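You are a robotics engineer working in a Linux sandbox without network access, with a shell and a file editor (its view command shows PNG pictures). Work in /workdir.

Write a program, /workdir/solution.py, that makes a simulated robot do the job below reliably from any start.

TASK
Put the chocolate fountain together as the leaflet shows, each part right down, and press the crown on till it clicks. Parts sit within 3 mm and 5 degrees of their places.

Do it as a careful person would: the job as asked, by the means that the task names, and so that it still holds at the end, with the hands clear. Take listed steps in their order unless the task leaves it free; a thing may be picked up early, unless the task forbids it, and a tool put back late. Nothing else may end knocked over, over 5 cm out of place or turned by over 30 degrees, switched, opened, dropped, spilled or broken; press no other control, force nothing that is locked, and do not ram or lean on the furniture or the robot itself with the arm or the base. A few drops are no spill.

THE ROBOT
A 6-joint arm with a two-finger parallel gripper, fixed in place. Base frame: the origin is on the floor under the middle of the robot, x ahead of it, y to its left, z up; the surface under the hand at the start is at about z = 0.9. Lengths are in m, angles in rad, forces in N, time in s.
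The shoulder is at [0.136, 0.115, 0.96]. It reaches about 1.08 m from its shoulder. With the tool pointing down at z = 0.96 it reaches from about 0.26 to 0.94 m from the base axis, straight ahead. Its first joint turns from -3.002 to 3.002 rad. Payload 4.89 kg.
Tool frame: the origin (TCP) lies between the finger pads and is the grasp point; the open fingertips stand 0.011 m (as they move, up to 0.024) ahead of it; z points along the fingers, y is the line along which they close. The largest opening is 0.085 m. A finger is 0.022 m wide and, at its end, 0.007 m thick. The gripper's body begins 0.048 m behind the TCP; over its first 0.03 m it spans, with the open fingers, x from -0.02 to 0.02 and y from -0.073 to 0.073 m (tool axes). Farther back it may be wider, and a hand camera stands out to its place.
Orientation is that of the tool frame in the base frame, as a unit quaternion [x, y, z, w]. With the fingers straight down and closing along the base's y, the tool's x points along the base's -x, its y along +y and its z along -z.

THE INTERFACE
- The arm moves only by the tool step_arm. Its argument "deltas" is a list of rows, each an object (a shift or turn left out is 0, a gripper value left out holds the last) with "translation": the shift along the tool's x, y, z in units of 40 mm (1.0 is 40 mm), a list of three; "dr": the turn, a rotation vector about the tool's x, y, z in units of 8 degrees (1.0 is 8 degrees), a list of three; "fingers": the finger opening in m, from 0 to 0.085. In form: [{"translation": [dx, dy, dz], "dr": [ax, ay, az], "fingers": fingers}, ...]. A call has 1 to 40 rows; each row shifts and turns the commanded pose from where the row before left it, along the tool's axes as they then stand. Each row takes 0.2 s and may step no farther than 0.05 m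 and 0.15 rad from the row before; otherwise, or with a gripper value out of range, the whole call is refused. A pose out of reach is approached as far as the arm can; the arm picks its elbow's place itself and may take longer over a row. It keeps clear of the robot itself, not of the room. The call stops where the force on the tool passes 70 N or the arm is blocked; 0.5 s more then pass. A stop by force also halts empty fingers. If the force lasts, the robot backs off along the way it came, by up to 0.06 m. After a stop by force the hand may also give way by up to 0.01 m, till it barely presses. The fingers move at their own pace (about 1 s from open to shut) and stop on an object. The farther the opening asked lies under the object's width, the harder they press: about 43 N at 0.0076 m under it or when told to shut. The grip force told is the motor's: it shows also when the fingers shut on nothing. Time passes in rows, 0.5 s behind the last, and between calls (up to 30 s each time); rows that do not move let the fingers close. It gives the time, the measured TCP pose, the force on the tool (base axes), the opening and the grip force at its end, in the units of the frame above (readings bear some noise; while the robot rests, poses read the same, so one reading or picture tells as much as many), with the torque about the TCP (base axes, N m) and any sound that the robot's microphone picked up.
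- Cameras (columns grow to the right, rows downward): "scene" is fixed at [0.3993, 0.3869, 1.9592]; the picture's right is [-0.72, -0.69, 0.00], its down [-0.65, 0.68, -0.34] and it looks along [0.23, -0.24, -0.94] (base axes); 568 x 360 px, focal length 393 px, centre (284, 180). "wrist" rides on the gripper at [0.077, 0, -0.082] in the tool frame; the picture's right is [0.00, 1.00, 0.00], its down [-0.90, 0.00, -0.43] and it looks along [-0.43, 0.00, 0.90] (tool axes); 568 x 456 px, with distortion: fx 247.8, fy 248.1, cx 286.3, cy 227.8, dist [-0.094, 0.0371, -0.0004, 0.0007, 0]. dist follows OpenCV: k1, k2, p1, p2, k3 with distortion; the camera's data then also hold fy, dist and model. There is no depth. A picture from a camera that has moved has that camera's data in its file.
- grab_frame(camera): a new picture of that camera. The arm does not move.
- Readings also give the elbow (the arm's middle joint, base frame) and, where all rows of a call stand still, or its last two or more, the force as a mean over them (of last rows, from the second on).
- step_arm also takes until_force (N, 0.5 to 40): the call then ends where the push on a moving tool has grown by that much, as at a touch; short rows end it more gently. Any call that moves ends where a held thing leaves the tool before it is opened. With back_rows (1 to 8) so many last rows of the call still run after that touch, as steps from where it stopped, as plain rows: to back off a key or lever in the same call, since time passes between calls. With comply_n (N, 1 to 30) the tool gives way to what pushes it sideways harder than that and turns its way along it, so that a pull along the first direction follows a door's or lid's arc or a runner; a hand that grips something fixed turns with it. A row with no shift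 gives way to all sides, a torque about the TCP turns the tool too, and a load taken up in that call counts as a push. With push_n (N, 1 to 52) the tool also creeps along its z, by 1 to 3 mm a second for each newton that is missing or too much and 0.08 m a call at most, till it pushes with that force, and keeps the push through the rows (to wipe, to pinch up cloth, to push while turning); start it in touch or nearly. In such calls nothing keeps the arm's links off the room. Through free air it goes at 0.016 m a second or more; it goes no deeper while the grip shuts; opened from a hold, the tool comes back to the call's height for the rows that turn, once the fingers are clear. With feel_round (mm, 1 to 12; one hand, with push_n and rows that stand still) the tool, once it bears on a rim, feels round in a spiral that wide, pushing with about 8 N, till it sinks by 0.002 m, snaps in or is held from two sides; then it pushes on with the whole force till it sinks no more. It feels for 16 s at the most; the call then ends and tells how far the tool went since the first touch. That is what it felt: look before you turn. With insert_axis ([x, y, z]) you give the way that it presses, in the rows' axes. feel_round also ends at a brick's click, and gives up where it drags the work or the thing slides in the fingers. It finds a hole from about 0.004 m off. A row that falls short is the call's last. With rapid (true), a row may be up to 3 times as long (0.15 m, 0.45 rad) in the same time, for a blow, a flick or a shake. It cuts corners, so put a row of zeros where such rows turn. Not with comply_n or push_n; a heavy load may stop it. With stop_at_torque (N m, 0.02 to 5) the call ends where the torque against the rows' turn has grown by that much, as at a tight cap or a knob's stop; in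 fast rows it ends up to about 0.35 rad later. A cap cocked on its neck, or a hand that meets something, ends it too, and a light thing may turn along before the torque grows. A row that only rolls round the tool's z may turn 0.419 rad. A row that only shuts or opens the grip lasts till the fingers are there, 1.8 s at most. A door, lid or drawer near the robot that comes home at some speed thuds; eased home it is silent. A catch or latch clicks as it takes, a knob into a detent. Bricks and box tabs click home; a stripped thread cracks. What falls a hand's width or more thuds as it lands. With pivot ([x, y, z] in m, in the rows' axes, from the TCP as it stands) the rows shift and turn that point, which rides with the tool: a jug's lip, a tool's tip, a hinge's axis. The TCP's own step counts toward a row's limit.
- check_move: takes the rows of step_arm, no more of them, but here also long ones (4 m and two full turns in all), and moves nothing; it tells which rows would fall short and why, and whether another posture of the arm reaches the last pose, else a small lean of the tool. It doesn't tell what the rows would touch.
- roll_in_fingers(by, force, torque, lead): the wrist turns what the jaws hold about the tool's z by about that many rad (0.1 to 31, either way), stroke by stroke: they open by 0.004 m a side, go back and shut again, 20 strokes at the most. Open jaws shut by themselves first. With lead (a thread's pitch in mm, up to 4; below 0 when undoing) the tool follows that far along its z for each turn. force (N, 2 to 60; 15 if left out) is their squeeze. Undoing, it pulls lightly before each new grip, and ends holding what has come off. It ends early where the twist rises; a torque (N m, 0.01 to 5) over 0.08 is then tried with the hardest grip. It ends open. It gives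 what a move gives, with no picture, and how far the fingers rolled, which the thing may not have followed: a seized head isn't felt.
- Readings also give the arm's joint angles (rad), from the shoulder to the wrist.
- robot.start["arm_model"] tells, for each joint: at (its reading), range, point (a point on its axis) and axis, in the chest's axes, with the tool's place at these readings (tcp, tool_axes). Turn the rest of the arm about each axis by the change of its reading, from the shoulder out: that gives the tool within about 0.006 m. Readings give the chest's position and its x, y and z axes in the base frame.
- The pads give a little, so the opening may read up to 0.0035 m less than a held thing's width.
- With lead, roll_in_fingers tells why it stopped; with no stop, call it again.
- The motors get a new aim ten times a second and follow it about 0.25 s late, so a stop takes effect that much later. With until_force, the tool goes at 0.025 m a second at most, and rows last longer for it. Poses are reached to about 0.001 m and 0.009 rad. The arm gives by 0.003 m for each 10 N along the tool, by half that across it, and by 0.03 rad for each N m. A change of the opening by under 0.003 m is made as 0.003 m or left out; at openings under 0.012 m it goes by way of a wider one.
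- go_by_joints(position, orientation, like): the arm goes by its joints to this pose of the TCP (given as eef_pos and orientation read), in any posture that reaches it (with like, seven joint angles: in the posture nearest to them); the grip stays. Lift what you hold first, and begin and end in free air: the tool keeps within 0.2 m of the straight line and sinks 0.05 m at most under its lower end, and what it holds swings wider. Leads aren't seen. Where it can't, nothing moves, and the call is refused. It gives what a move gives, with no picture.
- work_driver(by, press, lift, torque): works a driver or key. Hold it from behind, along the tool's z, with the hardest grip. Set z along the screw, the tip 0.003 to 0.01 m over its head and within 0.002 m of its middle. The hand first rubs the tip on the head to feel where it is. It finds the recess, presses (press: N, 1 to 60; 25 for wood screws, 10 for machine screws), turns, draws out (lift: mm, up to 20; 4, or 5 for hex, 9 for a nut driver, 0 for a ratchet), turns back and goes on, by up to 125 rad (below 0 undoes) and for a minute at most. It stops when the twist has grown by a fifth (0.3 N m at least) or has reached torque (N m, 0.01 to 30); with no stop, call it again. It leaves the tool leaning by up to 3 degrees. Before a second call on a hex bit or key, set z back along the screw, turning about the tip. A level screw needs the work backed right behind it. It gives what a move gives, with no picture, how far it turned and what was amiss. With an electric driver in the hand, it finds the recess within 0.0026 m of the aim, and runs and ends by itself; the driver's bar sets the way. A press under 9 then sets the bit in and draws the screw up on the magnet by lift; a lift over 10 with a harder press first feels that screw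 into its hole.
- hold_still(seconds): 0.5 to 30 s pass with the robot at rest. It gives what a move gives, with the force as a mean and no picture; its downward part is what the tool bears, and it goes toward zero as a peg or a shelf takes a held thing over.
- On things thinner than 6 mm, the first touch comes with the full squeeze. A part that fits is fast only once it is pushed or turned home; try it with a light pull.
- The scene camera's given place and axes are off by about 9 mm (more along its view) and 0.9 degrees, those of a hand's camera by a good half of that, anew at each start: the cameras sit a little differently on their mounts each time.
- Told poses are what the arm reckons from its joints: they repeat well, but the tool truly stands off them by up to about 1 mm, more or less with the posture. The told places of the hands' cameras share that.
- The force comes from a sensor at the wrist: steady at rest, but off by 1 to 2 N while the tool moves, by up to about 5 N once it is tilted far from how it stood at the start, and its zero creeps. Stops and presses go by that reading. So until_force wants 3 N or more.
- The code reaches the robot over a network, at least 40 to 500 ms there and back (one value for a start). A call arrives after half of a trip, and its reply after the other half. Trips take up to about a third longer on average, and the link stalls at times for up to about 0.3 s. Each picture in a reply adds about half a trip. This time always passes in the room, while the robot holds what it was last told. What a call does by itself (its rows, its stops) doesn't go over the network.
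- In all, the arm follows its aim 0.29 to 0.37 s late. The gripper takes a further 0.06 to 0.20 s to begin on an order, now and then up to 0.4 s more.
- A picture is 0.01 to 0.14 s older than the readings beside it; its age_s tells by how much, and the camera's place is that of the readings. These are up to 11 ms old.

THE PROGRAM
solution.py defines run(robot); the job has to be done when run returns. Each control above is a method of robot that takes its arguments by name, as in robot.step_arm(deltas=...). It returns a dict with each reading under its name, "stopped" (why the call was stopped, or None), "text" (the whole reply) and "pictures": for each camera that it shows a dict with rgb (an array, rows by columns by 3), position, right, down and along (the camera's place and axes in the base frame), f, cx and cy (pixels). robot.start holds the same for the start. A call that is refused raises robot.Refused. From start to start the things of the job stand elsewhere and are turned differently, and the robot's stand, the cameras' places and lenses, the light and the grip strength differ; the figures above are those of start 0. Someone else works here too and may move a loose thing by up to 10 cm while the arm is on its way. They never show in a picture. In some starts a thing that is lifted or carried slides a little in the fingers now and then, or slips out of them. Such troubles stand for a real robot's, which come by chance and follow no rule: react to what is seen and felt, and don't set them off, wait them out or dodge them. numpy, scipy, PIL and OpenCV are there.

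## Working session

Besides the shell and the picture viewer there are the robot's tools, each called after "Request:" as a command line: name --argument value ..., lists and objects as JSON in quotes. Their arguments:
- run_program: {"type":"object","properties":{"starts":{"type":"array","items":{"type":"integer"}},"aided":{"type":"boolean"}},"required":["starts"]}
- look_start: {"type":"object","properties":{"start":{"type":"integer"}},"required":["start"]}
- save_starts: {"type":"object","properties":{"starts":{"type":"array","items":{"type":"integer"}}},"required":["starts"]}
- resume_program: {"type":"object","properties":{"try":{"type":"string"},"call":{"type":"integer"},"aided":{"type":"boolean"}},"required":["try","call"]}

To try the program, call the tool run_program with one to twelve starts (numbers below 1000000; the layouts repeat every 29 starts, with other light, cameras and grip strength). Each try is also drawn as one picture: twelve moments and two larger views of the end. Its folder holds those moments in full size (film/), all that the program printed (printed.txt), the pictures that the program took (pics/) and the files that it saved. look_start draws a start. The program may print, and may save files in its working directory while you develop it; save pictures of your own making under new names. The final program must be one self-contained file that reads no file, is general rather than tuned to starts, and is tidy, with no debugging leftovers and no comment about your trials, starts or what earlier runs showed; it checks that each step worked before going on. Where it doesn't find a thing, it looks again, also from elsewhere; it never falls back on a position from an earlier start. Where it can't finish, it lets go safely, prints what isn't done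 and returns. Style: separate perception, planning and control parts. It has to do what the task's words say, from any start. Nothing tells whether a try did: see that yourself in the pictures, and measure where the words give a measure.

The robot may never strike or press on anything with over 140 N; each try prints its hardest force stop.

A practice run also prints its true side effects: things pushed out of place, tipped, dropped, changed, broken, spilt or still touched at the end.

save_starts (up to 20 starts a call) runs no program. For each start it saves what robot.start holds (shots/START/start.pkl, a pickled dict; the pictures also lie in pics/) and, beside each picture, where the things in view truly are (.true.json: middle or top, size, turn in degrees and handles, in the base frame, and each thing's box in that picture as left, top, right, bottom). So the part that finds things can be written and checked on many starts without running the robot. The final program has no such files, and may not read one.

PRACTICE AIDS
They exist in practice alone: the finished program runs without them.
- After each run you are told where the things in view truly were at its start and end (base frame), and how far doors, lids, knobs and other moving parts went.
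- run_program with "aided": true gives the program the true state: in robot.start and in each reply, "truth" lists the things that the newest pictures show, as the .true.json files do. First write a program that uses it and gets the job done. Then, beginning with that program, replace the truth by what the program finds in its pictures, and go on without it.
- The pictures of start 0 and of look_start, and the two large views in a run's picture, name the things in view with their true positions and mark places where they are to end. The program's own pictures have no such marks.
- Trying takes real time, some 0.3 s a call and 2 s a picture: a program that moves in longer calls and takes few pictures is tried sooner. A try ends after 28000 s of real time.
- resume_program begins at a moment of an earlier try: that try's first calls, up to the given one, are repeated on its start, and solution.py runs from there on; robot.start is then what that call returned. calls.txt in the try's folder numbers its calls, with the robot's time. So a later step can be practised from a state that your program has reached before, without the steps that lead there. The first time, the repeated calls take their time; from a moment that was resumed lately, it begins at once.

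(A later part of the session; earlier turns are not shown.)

Request:
run_program --starts '[9,0,1,7,12,13,14,15]' --aided true

```text
start 9: the program ran to its end; ended at 492 s after 254 calls; force stops 0; side effects: none; picture: runs/013_start9/film.png
truly, at the start (base frame, m): fountain base middle [0.669, 0.086, 0.958], turned -101.0 degrees; fountain basin middle [0.81, 0.39, 0.925], turned -90.0 degrees; auger middle [0.835, -0.03, 0.984], turned -90.0 degrees; lower tower middle [0.894, 0.143, 0.953], turned -140.0 degrees; upper tower middle [0.512, 0.362, 0.92], turned 84.0 degrees; large tier middle [0.828, -0.119, 0.925], turned -180.0 degrees; medium tier middle [0.674, -0.123, 0.924], turned 84.0 degrees; small tier middle [0.665, 0.26, 0.922], turned -90.0 degrees; fountain crown middle [0.607, 0.462, 0.919], turned 90.0 degrees; pasta dough piece middle [0.72, -0.46, 0.908], turned 100.0 degrees
truly, at the end (base frame, m): fountain base middle [0.669, 0.086, 0.958], turned -101.0 degrees; fountain basin middle [0.669, 0.086, 0.995], turned -106.0 degrees; lower tower middle [0.668, 0.085, 1.026], turned -136.0 degrees; upper tower middle [0.669, 0.085, 1.106], turned -73.0 degrees; large tier middle [0.668, 0.085, 1.031], turned -165.0 degrees; medium tier middle [0.669, 0.085, 1.076], turned 98.0 degrees; small tier middle [0.669, 0.085, 1.117], turned -103.0 degrees; fountain crown middle [0.669, 0.085, 1.156], turned 53.0 degrees; pasta dough piece middle [0.72, -0.46, 0.908], turned 100.0 degrees
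truly, parts that move: salad spinner lid turns from 0 (shut) to 100 (open) degrees: -0 at the start, -0 to -0 on the way, -0 at the end; salad spinner crank turns from 0 (shut) to 360 (open) degrees: 0 at the start, 0 to 0 on the way, 0 at the end; spinner basket turns from 0 (shut) to 360 (open) degrees: 0 at the start, 0 to 0 on the way, 0 at the end
The fountain is put together and its crown has clicked.

start 0: the program ran to its end; ended at 573 s after 272 calls; force stops 0; side effects: none; picture: runs/013_start0/film.png
truly, at the start (base frame, m): fountain base middle [0.659, 0.139, 0.958], turned -18.0 degrees; fountain basin middle [0.81, 0.512, 0.925], turned 8.0 degrees; auger middle [0.829, 0.0, 0.984], turned -90.0 degrees; lower tower middle [0.761, 0.005, 0.953], turned 84.0 degrees; upper tower middle [0.846, 0.268, 0.957], turned 32.0 degrees; large tier middle [0.829, -0.135, 0.925], turned -90.0 degrees; medium tier middle [0.653, -0.168, 0.924], turned 95.0 degrees; small tier middle [0.626, -0.022, 0.922], turned 158.0 degrees; fountain crown middle [0.593, 0.515, 0.917], turned -55.0 degrees
truly, at the end (base frame, m): fountain base middle [0.659, 0.139, 0.958], turned -18.0 degrees; fountain basin middle [0.659, 0.139, 0.995], turned -22.0 degrees; upper tower middle [0.659, 0.138, 1.106], turned 32.0 degrees; large tier middle [0.659, 0.139, 1.031], turned -75.0 degrees; medium tier middle [0.659, 0.138, 1.076], turned 110.0 degrees; small tier middle [0.658, 0.138, 1.117], turned 143.0 degrees; fountain crown middle [0.659, 0.138, 1.156], turned -95.0 degrees
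truly, parts that move: salad spinner lid turns from 0 (shut) to 100 (open) degrees: -0 at the start, -0 to -0 on the way, -0 at the end; salad spinner crank turns from 0 (shut) to 360 (open) degrees: 0 at the start, 0 to 0 on the way, 0 at the end; spinner basket turns from 0 (shut) to 360 (open) degrees: 0 at the start, 0 to 0 on the way, 0 at the end
Trouble: the medium tier has been moved. @154
The fountain is put together and its crown has clicked.

start 1: the program ran to its end; ended at 473 s after 244 calls; force stops 0; side effects: none; picture: runs/013_start1/film.png
truly, at the start (base frame, m): fountain base middle [0.699, 0.154, 0.958], turned -78.0 degrees; fountain basin middle [0.734, 0.476, 0.925], turned -178.0 degrees; auger middle [0.785, 0.02, 0.984], turned -90.0 degrees; lower tower middle [0.585, 0.0, 0.953], turned 148.0 degrees; upper tower middle [0.836, 0.256, 0.957], turned -156.0 degrees; large tier middle [0.785, -0.115, 0.925], turned -90.0 degrees; medium tier middle [0.632, -0.13, 0.924], turned -132.0 degrees; small tier middle [0.546, 0.257, 0.921], turned -79.0 degrees; fountain crown middle [0.549, 0.537, 0.917], turned -79.0 degrees
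truly, at the end (base frame, m): fountain base middle [0.699, 0.154, 0.958], turned -78.0 degrees; fountain basin middle [0.699, 0.154, 0.995], turned 167.0 degrees; lower tower middle [0.699, 0.154, 1.026], turned 103.0 degrees; upper tower middle [0.698, 0.154, 1.106], turned -126.0 degrees; large tier middle [0.699, 0.154, 1.031], turned -75.0 degrees; medium tier middle [0.698, 0.154, 1.076], turned -162.0 degrees; small tier middle [0.698, 0.153, 1.117], turned -87.0 degrees; fountain crown middle [0.698, 0.154, 1.156], turned -161.0 degrees
truly, parts that move: salad spinner lid turns from 0 (shut) to 100 (open) degrees: -0 at the start, -0 to -0 on the way, -0 at the end; salad spinner crank turns from 0 (shut) to 360 (open) degrees: 0 at the start, 0 to 0 on the way, 0 at the end; spinner basket turns from 0 (shut) to 360 (open) degrees: 0 at the start, 0 to 0 on the way, 0 at the end
The fountain is put together and its crown has clicked.

start 7: the program ran to its end; ended at 476 s after 254 calls; force stops 0; side effects: none; picture: runs/013_start7/film.png
truly, at the start (base frame, m): fountain base middle [0.677, 0.33, 0.958], turned -110.0 degrees; fountain basin middle [0.802, 0.629, 0.925], turned -91.0 degrees; auger middle [0.821, 0.209, 0.984], turned -91.0 degrees; lower tower middle [0.752, 0.489, 0.953], turned -168.0 degrees; upper tower middle [0.647, 0.601, 0.957], turned -91.0 degrees; large tier middle [0.819, 0.074, 0.925], turned -91.0 degrees; medium tier middle [0.651, 0.135, 0.924], turned -86.0 degrees; small tier middle [0.655, 0.501, 0.922], turned -91.0 degrees; fountain crown middle [0.611, 0.698, 0.919], turned -156.0 degrees
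truly, at the end (base frame, m): fountain base middle [0.677, 0.33, 0.958], turned -110.0 degrees; fountain basin middle [0.676, 0.33, 0.995], turned -106.0 degrees; auger middle [0.677, 0.329, 1.066], turned -75.0 degrees; upper tower middle [0.675, 0.33, 1.106], turned -105.0 degrees; large tier middle [0.676, 0.329, 1.031], turned -61.0 degrees; medium tier middle [0.675, 0.33, 1.076], turned -86.0 degrees; small tier middle [0.675, 0.33, 1.117], turned -106.0 degrees; fountain crown middle [0.675, 0.33, 1.156], turned -180.0 degrees
truly, parts that move: salad spinner lid turns from 0 (shut) to 100 (open) degrees: -0 at the start, -0 to -0 on the way, -0 at the end; salad spinner crank turns from 0 (shut) to 360 (open) degrees: 0 at the start, 0 to 0 on the way, 0 at the end; spinner basket turns from 0 (shut) to 360 (open) degrees: 0 at the start, 0 to 0 on the way, 0 at the end
The fountain is put together and its crown has clicked.

start 12: the program ran to its end; ended at 537 s after 272 calls; force stops 0; side effects: none; picture: runs/013_start12/film.png
truly, at the start (base frame, m): fountain base middle [0.604, 0.156, 0.955], turned -80.0 degrees; fountain basin middle [0.81, 0.44, 0.925], turned -90.0 degrees; auger middle [0.835, 0.02, 0.984], turned -90.0 degrees; lower tower middle [0.623, -0.003, 0.953], turned -39.0 degrees; upper tower middle [0.611, 0.41, 0.957], turned 104.0 degrees; large tier middle [0.835, -0.115, 0.925], turned -90.0 degrees; medium tier middle [0.643, -0.164, 0.924], turned -90.0 degrees; small tier middle [0.871, 0.139, 0.922], turned -71.0 degrees; fountain crown middle [0.675, 0.497, 0.919], turned 114.0 degrees; blue draining board middle [0.765, 0.17, 0.912], turned -90.0 degrees
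truly, at the end (base frame, m): fountain base middle [0.643, 0.156, 0.958], turned -81.0 degrees; fountain basin middle [0.643, 0.156, 0.995], turned -105.0 degrees; auger middle [0.643, 0.156, 1.066], turned -76.0 degrees; upper tower middle [0.642, 0.154, 1.106], turned 74.0 degrees; large tier middle [0.643, 0.154, 1.031], turned -75.0 degrees; medium tier middle [0.643, 0.155, 1.076], turned -121.0 degrees; small tier middle [0.642, 0.154, 1.117], turned -71.0 degrees; fountain crown middle [0.642, 0.154, 1.156], turned 84.0 degrees; blue draining board middle [0.765, 0.17, 0.912], turned -90.0 degrees
truly, parts that move: salad spinner lid turns from 0 (shut) to 100 (open) degrees: -0 at the start, -0 to -0 on the way, -0 at the end; salad spinner crank turns from 0 (shut) to 360 (open) degrees: 0 at the start, 0 to 0 on the way, 0 at the end; spinner basket turns from 0 (shut) to 360 (open) degrees: 0 at the start, 0 to 0 on the way, 0 at the end
again: auger
The fountain is put together and its crown has clicked.

start 13: the program ran to its end; ended at 542 s after 273 calls; force stops 0; side effects: none; picture: runs/013_start13/film.png
truly, at the start (base frame, m): fountain base middle [0.698, 0.114, 0.958], turned 168.0 degrees; fountain basin middle [0.865, 0.484, 0.925], turned -90.0 degrees; auger middle [0.86, 0.01, 0.984], turned -90.0 degrees; lower tower middle [0.869, 0.086, 0.953], turned 35.0 degrees; upper tower middle [0.73, 0.28, 0.957], turned 156.0 degrees; large tier middle [0.864, -0.135, 0.925], turned 11.0 degrees; medium tier middle [0.691, -0.209, 0.924], turned 158.0 degrees; small tier middle [0.904, 0.274, 0.922], turned 106.0 degrees; fountain crown middle [0.687, 0.562, 0.916], turned 133.0 degrees
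truly, at the end (base frame, m): fountain base middle [0.698, 0.114, 0.958], turned 168.0 degrees; fountain basin middle [0.698, 0.115, 0.995], turned -120.0 degrees; upper tower middle [0.697, 0.114, 1.106], turned 140.0 degrees; large tier middle [0.697, 0.114, 1.031], turned 36.0 degrees; medium tier middle [0.697, 0.113, 1.076], turned -172.0 degrees; small tier middle [0.697, 0.114, 1.117], turned 106.0 degrees; fountain crown middle [0.697, 0.114, 1.156], turned 100.0 degrees
truly, parts that move: salad spinner lid turns from 0 (shut) to 100 (open) degrees: -0 at the start, -0 to -0 on the way, -0 at the end; spinner basket turns from 0 (shut) to 360 (open) degrees: 0 at the start, 0 to 0 on the way, 0 at the end; salad spinner crank turns from 0 (shut) to 360 (open) degrees: 0 at the start, 0 to 0 on the way, 0 at the end
[call 108 heard: thud]
Trouble: stopped in row 5: the held thing left the tool; the commanded @108
The fountain is put together and its crown has clicked.

start 14: the program ran to its end; ended at 675 s after 302 calls; force stops 0; side effects: none; picture: runs/013_start14/film.png
truly, at the start (base frame, m): fountain base middle [0.719, 0.058, 0.958], turned -108.0 degrees; fountain basin middle [0.86, 0.39, 0.925], turned -90.0 degrees; auger middle [0.885, -0.03, 0.984], turned -90.0 degrees; lower tower middle [0.893, 0.108, 0.953], turned -171.0 degrees; upper tower middle [0.663, 0.376, 0.957], turned -80.0 degrees; large tier middle [0.874, -0.195, 0.925], turned 78.0 degrees; medium tier middle [0.676, -0.146, 0.924], turned 157.0 degrees; small tier middle [0.675, 0.293, 0.922], turned -176.0 degrees; fountain crown middle [0.705, 0.45, 0.919], turned 90.0 degrees
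truly, at the end (base frame, m): fountain base middle [0.719, 0.058, 0.958], turned -108.0 degrees; fountain basin middle [0.719, 0.058, 0.995], turned -105.0 degrees; upper tower middle [0.719, 0.058, 1.106], turned -111.0 degrees; large tier middle [0.719, 0.059, 1.031], turned 93.0 degrees; medium tier middle [0.719, 0.058, 1.076], turned 178.0 degrees; small tier middle [0.718, 0.058, 1.117], turned 133.0 degrees; fountain crown middle [0.719, 0.058, 1.156], turned 59.0 degrees
truly, parts that move: salad spinner lid turns from 0 (shut) to 100 (open) degrees: -0 at the start, -0 to -0 on the way, -0 at the end; spinner basket turns from 0 (shut) to 360 (open) degrees: 0 at the start, 0 to 0 on the way, 0 at the end; salad spinner crank turns from 0 (shut) to 360 (open) degrees: 0 at the start, 0 to 0 on the way, 0 at the end
[call 157 heard: thud]
Trouble: stopped in row 7: the held thing left the tool; the commanded @157
[call 213 heard: thud]
Trouble: stopped in row 15: the held thing left the tool; the commande @213
The fountain is put together and its crown has clicked.

start 15: the program ran to its end; ended at 510 s after 243 calls; force stops 0; side effects: none; picture: runs/013_start15/film.png
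truly, at the start (base frame, m): fountain base middle [0.643, 0.155, 0.958], turned -169.0 degrees; fountain basin middle [0.773, 0.435, 0.925], turned -177.0 degrees; auger middle [0.785, 0.02, 0.984], turned -90.0 degrees; lower tower middle [0.673, 0.013, 0.953], turned -26.0 degrees; upper tower middle [0.715, 0.292, 0.957], turned -136.0 degrees; large tier middle [0.779, -0.149, 0.925], turned 113.0 degrees; medium tier middle [0.56, -0.18, 0.922], turned 27.0 degrees; small tier middle [0.615, 0.31, 0.922], turned -90.0 degrees; fountain crown middle [0.548, 0.499, 0.917], turned -62.0 degrees; pasta dough piece middle [0.67, -0.41, 0.908], turned 100.0 degrees
truly, at the end (base frame, m): fountain base middle [0.643, 0.155, 0.958], turned -169.0 degrees; fountain basin middle [0.643, 0.156, 0.995], turned 167.0 degrees; lower tower middle [0.643, 0.155, 1.026], turned -11.0 degrees; upper tower middle [0.643, 0.155, 1.106], turned -136.0 degrees; large tier middle [0.644, 0.156, 1.031], turned 143.0 degrees; medium tier middle [0.643, 0.156, 1.076], turned 4.0 degrees; small tier middle [0.643, 0.155, 1.117], turned -106.0 degrees; fountain crown middle [0.643, 0.155, 1.156], turned -102.0 degrees; pasta dough piece middle [0.67, -0.41, 0.908], turned 100.0 degrees
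truly, parts that move: salad spinner lid turns from 0 (shut) to 100 (open) degrees: -0 at the start, -0 to -0 on the way, -0 at the end; salad spinner crank turns from 0 (shut) to 360 (open) degrees: 0 at the start, 0 to 0 on the way, 0 at the end; spinner basket turns from 0 (shut) to 360 (open) degrees: 0 at the start, 0 to 0 on the way, 0 at the end
The fountain is put together and its crown has clicked.
```

```bash
cd /workdir && ls && wc -l src/*.py dev/*.py && cat build.sh && ls -d */ && ls tries 2>/dev/null | tail -20
```

```text
build.sh
dev
lib0.py
pics
runs
shots
solution.py
src
start0
tmp
   268 src/10_models.py
   484 src/20_perception.py
   427 src/30_planning.py
    98 src/40_control.py
   499 src/50_task.py
    26 dev/common.py
    55 dev/dims.py
    85 dev/geo.py
    56 dev/harness.py
    16 dev/logs.py
    16 dev/shapes0.py
    16 dev/t1.py
    13 dev/t10.py
    35 dev/t11.py
     7 dev/t2.py
     5 dev/t3.py
    16 dev/t4.py
    25 dev/t5.py
    17 dev/t6.py
    11 dev/t7.py
     6 dev/t8.py
    14 dev/t9.py
  2195 total
#!/bin/bash
cd /workdir
if [ "$1" = final ]; then cat src/*.py | grep -v '# dbg$' > solution.py; else cat src/*.py dev/harness.py $1 > solution.py; fi
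python3 -m py_compile solution.py && rm -rf __pycache__
dev/
pics/
runs/
shots/
src/
start0/
tmp/
```

```bash
cd /workdir && cat src/50_task.py
```

```text
# ======================================================================== looking about

# Rounds of views, each wider than the last: a point (x, y) of the mat, distance, azimuth, lean.
TOURS = (
    [(-0.08, y, 0.46, 0, 10) for y in (-0.25, 0, 0.25)] + [(-0.08, 0.22, 0.36, 80, 22), (-0.08, -0.22, 0.36, -80, 22)],
    [(x, y, 0.42, 60 * np.sign(y), 0) for x, y in ((0, -0.35), (-0.25, -0.3), (-0.25, 0), (-0.25, 0.3), (0, 0.35))],
    [(x, y, 0.34, 0, -10) for x in (0.05, -0.2) for y in np.sign(x) * np.linspace(-0.45, 0.45, 5)],
)


class Scout:
    """Moves the camera about and keeps the room's bodies up to date."""

    def __init__(self, arm, room):
        self.arm, self.room = arm, room
        self.stack = [BASE]

    def others(self, *shapes):
        """The known bodies but for some, with the one in the hand."""
        held = [] if self.arm.held is None else [self.arm.held]
        return [body for body in [*self.room.bodies.values(), *held] if body.shape not in shapes]

    def remember(self, bodies):
        self.room.bodies.update((body.shape, body) for body in bodies)

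    def bearing(self, point):
        """The direction from the shoulder to a point, in degrees."""
        x, y, _ = point - self.room.kinematics.shoulder
        return np.arctan2(y, x) / DEG

    def look_at(self, target, distance, azimuth, lean):
        """A list with one view of a point, or an empty one if the hand cannot get there."""
        pose = plan_sight(self.room, target, distance, azimuth * DEG, lean * DEG, self.arm.opening)
        if pose is None:
            return []
        self.arm.travel(pose)
        return [self.arm.look()]

    def tour(self, stops):
        return [view for x, y, *way in stops for view in self.look_at(self.room.mat.point(x, y), *way)]

    # -------------------------------------------------------------------- the loose parts

    def locate_mat(self):
        """Find the mat from above, or else by sweeping the counter with the wrist camera."""
        self.room.mat = find_mat([self.arm.look_from_above()])
        if self.room.mat is None:
            spots = [0.65 * heading(azimuth * DEG) + MAT_Z * UP for azimuth in (-50, -25, 0, 25, 50)]
            self.room.mat = find_mat([view for spot in spots for view in self.look_at(spot, 0.5, self.bearing(spot), 10)])
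        if self.room.mat is None:
            raise Trouble("the mat is not to be found")

    def locate_base(self):
        """Find the base and, from views all round it, the camera's mount; gives the views."""
        room = self.room
        for stops in (TOURS[0][:3], TOURS[1], TOURS[2]):
            views = self.tour(stops)
            room.mat = find_mat(views) or room.mat
            _, base = detect(BASE, [0], red_spots(views, room.mat), views, room.mat, [])
            if base is None:
                continue
            views += (self.tour(TOURS[0][3:4]) + self.look_at(base.middle, 0.24, 150, -45)
                      + self.look_at(base.middle, 0.27, 0, 40) + self.tour(TOURS[0][4:])
                      + self.look_at(base.middle, 0.24, -120, -35))
            base = calibrate(base, views)
            print(' base', [round(support(base, [view]), 2) for view in views])  # dbg
            if support(base, views) > SURE and not is_gone(base, views[-1:], []):
                room.mat = find_mat(views[:len(stops)]) or room.mat
                room.bodies[BASE] = base
                return views
        raise Trouble("the base is not to be found")

    def survey(self):
        room = self.room
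        self.locate_mat()
        views = self.locate_base()
        room.bodies.update(find_parts(SHAPES[1:], views, room.mat, self.others(), 0.08))
        self.remember(fit([resting(body, room.mat) for body in self.others()], views, calibrate=True))
        print(' mount', self.arm.mount.error * [1e3, 1e3, 1e3, 57.3, 57.3, 57.3])  # dbg
        self.search()
        if AUGER in room.bodies and room.bodies[AUGER].tilt < 45 * DEG:
            room.peg = room.bodies[AUGER].foot

    def search(self):
        """Look all round for the parts whose places are not known."""
        room = self.room
        for stops, margin in zip(TOURS, (0.08, 0.2, 0.3)):
            room.unsure = len(room.bodies) < len(SHAPES)
            if room.unsure:
                views = self.tour(stops)
                self.forget_moved(views)
                missing = [shape for shape in SHAPES if shape not in room.bodies]
                print(' search', [shape.name for shape in missing])  # dbg
                room.bodies.update(find_parts(missing, views, room.mat, self.others(), margin))
        room.unsure = len(room.bodies) < len(SHAPES)

    def forget_moved(self, views):
        """Forget the loose parts that are no longer where they were; gives whether there were any."""
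        gone = [body.shape for body in self.others(*self.stack) if is_gone(body, views, self.others())]
        for shape in gone:
            print('gone:', shape.name)  # dbg
            del self.room.bodies[shape]
        return bool(gone)

    def refit(self, shape, views):
        """Update a loose part from close views; forget it if they do not show it there."""
        before = self.room.bodies.pop(shape)
        body, = fit([resting(before, self.room.mat)], views, self.others(), (6, 4, 3, 2, 2, 1.5))
        score = min(support(body, views, self.others()), 1.5 * support(body, views[-1:], self.others()))
        print('  refit', shape.name, round(score, 2), (body.middle - before.middle) * 1e3, round(body.tilt / DEG, 1), truth_error(body))  # dbg
        if score > PLAUSIBLE:
            self.room.bodies[shape] = body
        return score > PLAUSIBLE

    def inspect(self, shape):
        """Look closely at a loose part, and find it anew if it has been moved; gives the views."""
        for _ in range(4):
            if shape not in self.room.bodies:
                self.search()
            if shape not in self.room.bodies:
                break
            body = self.room.bodies[shape]
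            azimuth = self.bearing(body.middle)
            views = self.look_at(body.middle, 0.28, azimuth, 10)
            if abs(body.axis[2]) < np.cos(3 * DEG) or not views:
                views += self.look_at(body.middle, 0.22, azimuth + 70, 10)
            if self.forget_moved(views):
                self.search()
            elif views and self.refit(shape, views):
                return views
        raise Trouble(f"the {shape.name} is not to be found")

    # -------------------------------------------------------------------- the stack

    def seat(self, step):
        """Where a part belongs."""
        return Body(step.shape, self.room.bodies[step.onto].at(step.seat), self.room.bodies[BASE].axis)

    def follow_stack(self, views, needed=PLAUSIBLE, span=8 * MM, pitch=0.8 * MM):
        """Update the stack for a shift as a whole; gives whether the views show it."""
        stack = [self.room.bodies[shape] for shape in self.stack]
        score, bodies = find_stack(stack, views, self.others(*self.stack), span, pitch)
        print('  stack', round(score, 2), (bodies[0].foot - stack[0].foot)[:2] * 1e3, truth_error(bodies[0]))  # dbg
        if score > needed:
            self.remember(bodies)
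        return score > needed

    def refit_seated(self, shapes, views, play):
        """Parts of the stack may be off sideways by their play, but hardly in height or tilt."""
        guesses = [Guess(self.room.bodies[shape], np.array([play, play, 0.2 * MM]), (2 if shape is AUGER else 0.1) * DEG)
                   for shape in shapes]
        self.remember(fit(guesses, views, self.others(*shapes), (3, 2, 1.5, 1.5)))

    def measure_stack(self):
        """Look at the stack from two sides, and find it anew if it has been moved; gives the views."""
        for _ in range(2):
            top = self.room.bodies[self.stack[-1]].middle
            azimuth = self.bearing(top)
            views = self.look_at(top, 0.22, azimuth + 50, 25) + self.look_at(top, 0.22, azimuth - 50, 25)
            if views and self.follow_stack(views):
                return views
            self.follow_stack(self.tour(TOURS[0][:3]), span=0.12, pitch=3 * MM)
        raise Trouble("the base is not to be found")

    def refit_base(self):
        """Measure how the bare base stands."""
        views = self.measure_stack()
        self.remember(fit([resting(self.room.bodies[BASE], self.room.mat)], views, self.others(BASE)))
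        print('  base now', self.room.bodies[BASE].tilt / DEG, truth_error(self.room.bodies[BASE]))  # dbg

    def check_seated(self, step, views):
        """Add a part to the stack if the views show it on its seat; note where else on the stack it is."""
        seat, others = self.seat(step), self.others(step.shape)
        body, = fit([Guess(seat, 3 * MM, 3 * DEG)], views, others, (6, 4, 3, 2, 2, 1.5))
        score = support(body, views, others)
        if score < SURE:
            score, body = find_on_stack(seat, passing_height(self.room, seat, self.stack) + 15 * MM, views, others)
        print('  seating', round(score, 2), (body.foot - seat.foot) * 1e3, round(angle_between(body.axis, seat.axis) / DEG, 1), truth_error(body))  # dbg
        debug(views[0], [body, *[self.room.bodies[s] for s in self.stack]])  # dbg
        self.room.bodies.pop(step.shape, None)
        if score < PLAUSIBLE:
            return False
        highest = 8 * MM if step.shape is CROWN else 3 * MM
        if norm(body.foot - seat.foot) > highest or angle_between(body.axis, seat.axis) > 4.5 * DEG:
            self.room.bodies[step.shape] = body
            return False
        self.room.bodies[step.shape] = body if step.shape is CROWN else seat
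        self.stack.append(step.shape)
        self.refit_seated([step.onto, step.shape], views, 1.5 * MM)
        return True


# ======================================================================== the job

# Where to aim in repeated tries, along and across the way the hand faces.
NUDGES = np.array([(0, 0), (0, 0), (1.5, 0), (-1.5, 0), (0, 1.5), (0, -1.5)]) * MM
GIVE = np.diag([0.15, 0.15, 0.3]) * MM      # of the arm for each newton, in the tool's axes
MOST_TROUBLES = 10


class Job:
    def __init__(self, robot):
        self.room = Room(Kinematics(robot.start))
        self.arm = Arm(robot, self.room)
        self.scout = Scout(self.arm, self.room)
        self.home = self.arm.tool
        self.grip = None
        self.tried = {shape: [] for shape in SHAPES}    # grips, so that a poor one is not repeated
        self.clicked = False

    # -------------------------------------------------------------------- handling

    def take(self, shape, goal, rise):
        """Take hold of a part; gives whether the hold suits setting it on a goal from `rise` above."""
        arm, room = self.arm, self.room
        views = self.scout.inspect(shape)
        grip = self.grip = grip_for(room.bodies[shape])
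        direct = not grip.inverted and plan_grip(
            room, grip, arm.joints, self.tried[shape],
            lambda held, joints: plan_placing(room, grip, held, goal, rise, joints)[0])
        plan = direct or plan_grip(room, grip, arm.joints, self.tried[shape], lambda held, joints: 0)
        if plan is None:
            raise Trouble(f"there is no room to grip the {shape.name}")
        held, pose = plan
        print('  grip lean', round(np.arctan2(-held.axis[0], -held.axis[2]) / DEG), 'z', pose.R[:, 2], bool(direct))  # dbg
        hover = hover_over(grip, room.bodies[shape])
        arm.fingers(grip.open_width)
        arm.travel(pose.shifted(hover))
        if not self.scout.refit(shape, views + [arm.look()]):
            raise Trouble(f"the {shape.name} has been moved")
        pose = nearest_tool_pose(pose, held, room.bodies[shape])
        self.tried[shape].append(pose)
        arm.move(pose.shifted(0.9 * hover))
        if arm.line(pose, until_force=5) and norm(arm.tool.p - pose.p) > 3 * MM:
            raise Trouble(f"the hand met something on its way to the {shape.name}")
        print('  at grip', (arm.tool.p - pose.p) @ pose.R * 1e3, arm.force)  # dbg
        arm.fingers(0)
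        print('  closed', round(arm.opening * 1e3, 1), arm.force)  # dbg
        if abs(arm.opening - grip.width + 1.5 * MM) > 4 * MM:
            raise Trouble(f"the fingers missed the {shape.name}")
        self.tried[shape].pop()
        held = room.bodies.pop(shape).in_hand(arm.tool)
        axis = unit(held.axis * [1, 0, 1])      # the pads centre and square it
        arm.held = Body(shape, held.at(grip.pinch) * [1, 0, 1] - grip.pinch * axis, axis, held=True)
        return bool(direct)

    def lift(self):
        """Raise the held part off the stack, or out from among its neighbours."""
        arm, room = self.arm, self.room
        part, base = arm.held.in_room(arm.tool), room.bodies[BASE]
        if norm(across(part.middle - base.foot, base.axis)) < 30 * MM:
            shift = max(passing_height(room, part, self.scout.stack) + 15 * MM, 0) * base.axis
        else:
            shift = plan_lift(room, arm.aim, arm.opening, arm.held, 35 * MM)
        arm.move(arm.aim.shifted(shift), stride=0.008)

    def check_hold(self, view, refine=False):
        """See where the held part is between the pads; gives whether it has slid or turned."""
        arm, others = self.arm, self.scout.others(self.grip.shape)
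        if arm.opening < 4 * MM:
            raise Trouble(f"the {self.grip.shape.name} slipped out")
        score, held = find_in_hand(arm.held, self.grip.pinch, view, others)
        slid = support(arm.held, [view], others) < 0.65 * score
        print('  held', (held.middle - arm.held.middle) * 1e3, round(angle_between(held.axis, arm.held.axis) / DEG, 1), round(support(arm.held, [view], others), 2), round(score, 2), 'SLID' * int(slid), 'open', round(arm.opening * 1e3, 1), truth_error((held if slid or refine else arm.held).in_room(arm.tool)))  # dbg
        debug(view, [held, *[self.room.bodies[s] for s in self.scout.stack if s in self.room.bodies]])  # dbg
        if slid or refine:
            arm.held = held
        return slid

    def lower(self, goal, height, **options):
        """Bring the held part to a height over a goal, allowing for how the arm lags its aim."""
        arm = self.arm
        lag = across(arm.held.in_room(arm.aim).foot - arm.held.in_room(arm.tool).foot, goal.axis)
        lag *= min(1.0, 1.5 * MM / max(norm(lag), 1e-9))
        why = arm.line(nearest_tool_pose(arm.aim, arm.held, goal).shifted(height * goal.axis + lag), **options)
        print('  lower', round(height * 1e3), 'lag', lag[:2] * 1e3, 'err', (arm.held.in_room(arm.tool).foot - goal.at(height)) * 1e3, arm.force)  # dbg
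        return why

    def height_over(self, goal):
        return (self.arm.held.in_room(self.arm.tool).foot - goal.foot) @ goal.axis

    def release(self, beside=()):
        """Let go of a part that has been set down, and rise clear of it and of those beside it."""
        arm, room, grip = self.arm, self.room, self.grip
        body = room.bodies[grip.shape] = arm.held.in_room(arm.tool)
        arm.fingers(grip.open_width)
        arm.held = None
        taller = max(room.bodies[shape].top[2] for shape in (grip.shape, *beside)) - body.top[2]
        hover = hover_over(grip, body)
        arm.move(arm.aim.shifted(hover + taller * unit(hover)))
        arm.fingers(0.085)

    def put_down(self):
        """Set the held part on a free place of the mat, as upright as can be."""
        arm = self.arm
        self.check_hold(arm.look())
        pose = plan_parking(self.room, self.grip, arm.held, arm.aim, arm.joints)
        print('  park', pose.p, 'tilt', round(arm.held.in_room(pose).tilt / DEG))  # dbg
        arm.travel(pose.shifted(55 * MM * UP))
        self.check_hold(arm.look())
        arm.line(pose.shifted(-10 * MM * UP), until_force=4)
        self.release()

    # -------------------------------------------------------------------- the steps

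    def level_base(self):
        """Set the base further onto the mat if it rocks on the mat's edge."""
        arm, room = self.arm, self.room
        base = room.bodies[BASE]
        if base.tilt < 2 * DEG and room.mat.inset(base.middle) > 20 * MM:
            return
        goal = plan_footing(room)
        if goal is None:
            return
        self.take(BASE, goal, 10 * MM)
        print('  level', base.middle, room.mat.inset(base.middle), goal.middle, room.mat.inset(goal.middle))  # dbg
        try:
            arm.move(arm.aim.shifted(16 * MM * UP), stride=0.004)
            self.lower(goal, 10 * MM, stride=0.008)
        finally:
            arm.line(arm.aim.shifted(-20 * MM * UP), until_force=6)
            self.release()
        self.scout.refit_base()

    def sight_stack(self, step, view):
        """Measure the stack in the view that shows the held part; gives whether it could be done."""
        seen = self.scout.follow_stack([view], PLAUSIBLE if step.shape is BASIN else SURE)
        if seen:
            self.scout.refit_seated([step.onto], [view], 0.3 * MM)
        return seen

    def take_aim(self, step):
        """Hold the part well over its seat and in line with it; gives whether the stack was seen."""
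        arm, room, scout = self.arm, self.room, self.scout
        for _ in range(4):
            goal = scout.seat(step)
            rise = sighting_height(room, step, goal, scout.stack)
            cost, pose = plan_placing(room, self.grip, arm.held, goal, rise, arm.joints)
            print('  place cost', round(cost, 2), 'z', pose.R[:, 2])  # dbg
            if not np.isfinite(cost):
                break
            arm.travel(pose.shifted(rise * goal.axis))
            view = arm.look()
            self.check_hold(view, refine=step.shape is not AUGER)
            seen = self.sight_stack(step, view)
            goal, part = scout.seat(step), arm.held.in_room(arm.tool)
            if norm(part.foot - goal.at(rise)) < 5 * MM and angle_between(part.axis, goal.axis) < 3 * DEG:
                return seen
        raise Trouble(f"the {step.shape.name} cannot be set on as it is held")

    def is_down(self, step, goal):
        """Whether the held part has come to bear on its seat; it may have slid on the way."""
        near = 6 * MM if step.shape is CROWN else 3 * MM
        if abs(self.height_over(goal)) > near:
            self.check_hold(self.arm.look())
        print('  height', round(self.height_over(goal) * 1e3, 1), 'tilt', round(angle_between(self.arm.held.in_room(self.arm.tool).axis, goal.axis) / DEG, 1))  # dbg
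        return abs(self.height_over(goal)) < near

    def thread(self, step, ahead, aside):
        """Lower the held part onto its seat, aiming off by a nudge; gives whether it got there."""
        arm, scout = self.arm, self.scout
        seen = self.take_aim(step)
        goal = scout.seat(step)
        self.lower(goal, self.height_over(goal) - 2 * MM)
        met = self.lower(goal, step.sleeve + 6 * MM, until_force=4)
        view = arm.look()
        slid = self.check_hold(view)
        if not (step.shape is not BASIN and self.sight_stack(step, view) or seen):
            raise Trouble("the base is not where it was")
        if met or slid:
            return False
        side = arm.tool.R[:, 1]
        goal = scout.seat(step).shifted(ahead * np.cross(side, goal.axis) + aside * side)
        self.lower(goal, step.sleeve + 4 * MM, until_force=4)
        self.lower(goal, step.sleeve + 2 * MM, until_force=4)
        self.lower(goal, -8 * MM, until_force=6)
        if self.is_down(step, goal):
            return True
        arm.line(arm.aim.shifted(-max(self.height_over(goal) + 8 * MM, 0) * goal.axis), until_force=6)
        return self.is_down(step, goal)

    def fit_part(self, step):
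        """Fetch a part, set it on its seat and see that it sits there."""
        arm, scout = self.arm, self.scout
        goal = scout.seat(step)
        for _ in range(3):
            direct = self.take(step.shape, goal, sighting_height(self.room, step, goal, scout.stack))
            self.lift()
            if direct:
                break
            self.put_down()
        else:
            raise Trouble(f"the {step.shape.name} cannot be stood upright")
        self.check_hold(arm.look())
        for nudge in NUDGES:
            if self.thread(step, *nudge):
                break
            print('again:', step.shape.name)  # dbg
            self.lift()
        else:
            raise Trouble(f"the {step.shape.name} does not go down")
        self.release(scout.stack)
        if not scout.check_seated(step, scout.measure_stack()):
            raise Trouble(f"the {step.shape.name} does not sit on its seat")

    def press_crown(self):
        """Press on the crown's rim with the fingertips, ever harder, till it clicks."""
        arm, crown = self.arm, self.room.bodies[CROWN]
        if not arm.clicks:
            pose = plan_press(self.room, crown, arm.joints)
            arm.fingers(PRESS_OPENING)
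            arm.travel(pose.shifted(25 * MM * crown.axis))
            unloaded = arm.rest()
            arm.line(pose.shifted(-8 * MM * crown.axis), until_force=4)
            print('  touch', (arm.tool.p - pose.p) * 1e3, arm.force, pose.R[:, 2])  # dbg
            while (not arm.clicks and (arm.force - unloaded) @ crown.axis < 55
                   and (pose.p - arm.tool.p) @ crown.axis < 10 * MM):
                arm.move(arm.aim.shifted(-8 * pose.R @ GIVE @ pose.R.T @ crown.axis))
                print('  press', (arm.tool.p - pose.p) * 1e3, arm.force - unloaded, arm.opening)  # dbg
            arm.back_off(pose.p + 30 * MM * crown.axis - arm.aim.p)
            arm.fingers(0.085)
        self.scout.stack.remove(CROWN)
        if not self.scout.check_seated(LEAFLET[-1], self.scout.measure_stack()):
            arm.clicks = 0
            raise Trouble("the crown does not sit on its seat")
        if not arm.clicks:
            raise Trouble("the crown has not clicked")
        self.clicked = True

    # -------------------------------------------------------------------- the whole

    @property
    def step(self):
        return LEAFLET[min(len(self.scout.stack), len(LEAFLET)) - 1]

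    def free_hand(self):
        """Put down what the hand still holds, or else open it and rise."""
        arm = self.arm
        arm.rest(1.0)
        if arm.held is not None and arm.opening > 4 * MM:
            self.lift()
            self.put_down()
        else:
            if arm.held is not None:
                arm.held, self.room.unsure = None, True
            elif self.grip and arm.opening < self.grip.open_width - 5 * MM:
                arm.fingers(self.grip.open_width)
            arm.line(arm.aim.shifted(60 * MM * UP), stride=0.01)
            arm.fingers(0.085)

    def recover(self):
        """Free the hand and see how things stand."""
        self.free_hand()
        step, views = self.step, self.scout.measure_stack()
        if step.shape not in self.room.bodies:
            self.scout.check_seated(step, views)
        self.scout.search()

    def assemble(self):
        self.scout.survey()
        troubles, shaken = 0, False
        while not self.clicked:
            try:
                if shaken:
                    self.recover()
                shaken = False
                print(' ' + self.step.shape.name)  # dbg
                if CROWN in self.scout.stack:
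                    self.press_crown()
                    continue
                if self.scout.stack == [BASE]:
                    self.level_base()
                self.arm.clicks = 0
                self.fit_part(self.step)
            except Trouble as trouble:
                print(f"Trouble: {trouble}.")
                troubles, shaken = troubles + 1, True
                if troubles > MOST_TROUBLES:
                    raise

    def report(self):
        left = [f"set on the {step.shape.name}" for step in LEAFLET if step.shape not in self.scout.stack]
        if self.clicked:
            print("The fountain is put together and its crown has clicked.")
        else:
            print("Not done: " + ", ".join([*left, "press the crown on"]) + ".")


def run(robot):
    job = Job(robot)
    try:
        job.assemble()
    except (Trouble, robot.Refused) as trouble:
        print(f"Giving up: {trouble}.")
        job.free_hand()
    job.arm.travel(job.home)
    job.report()
```

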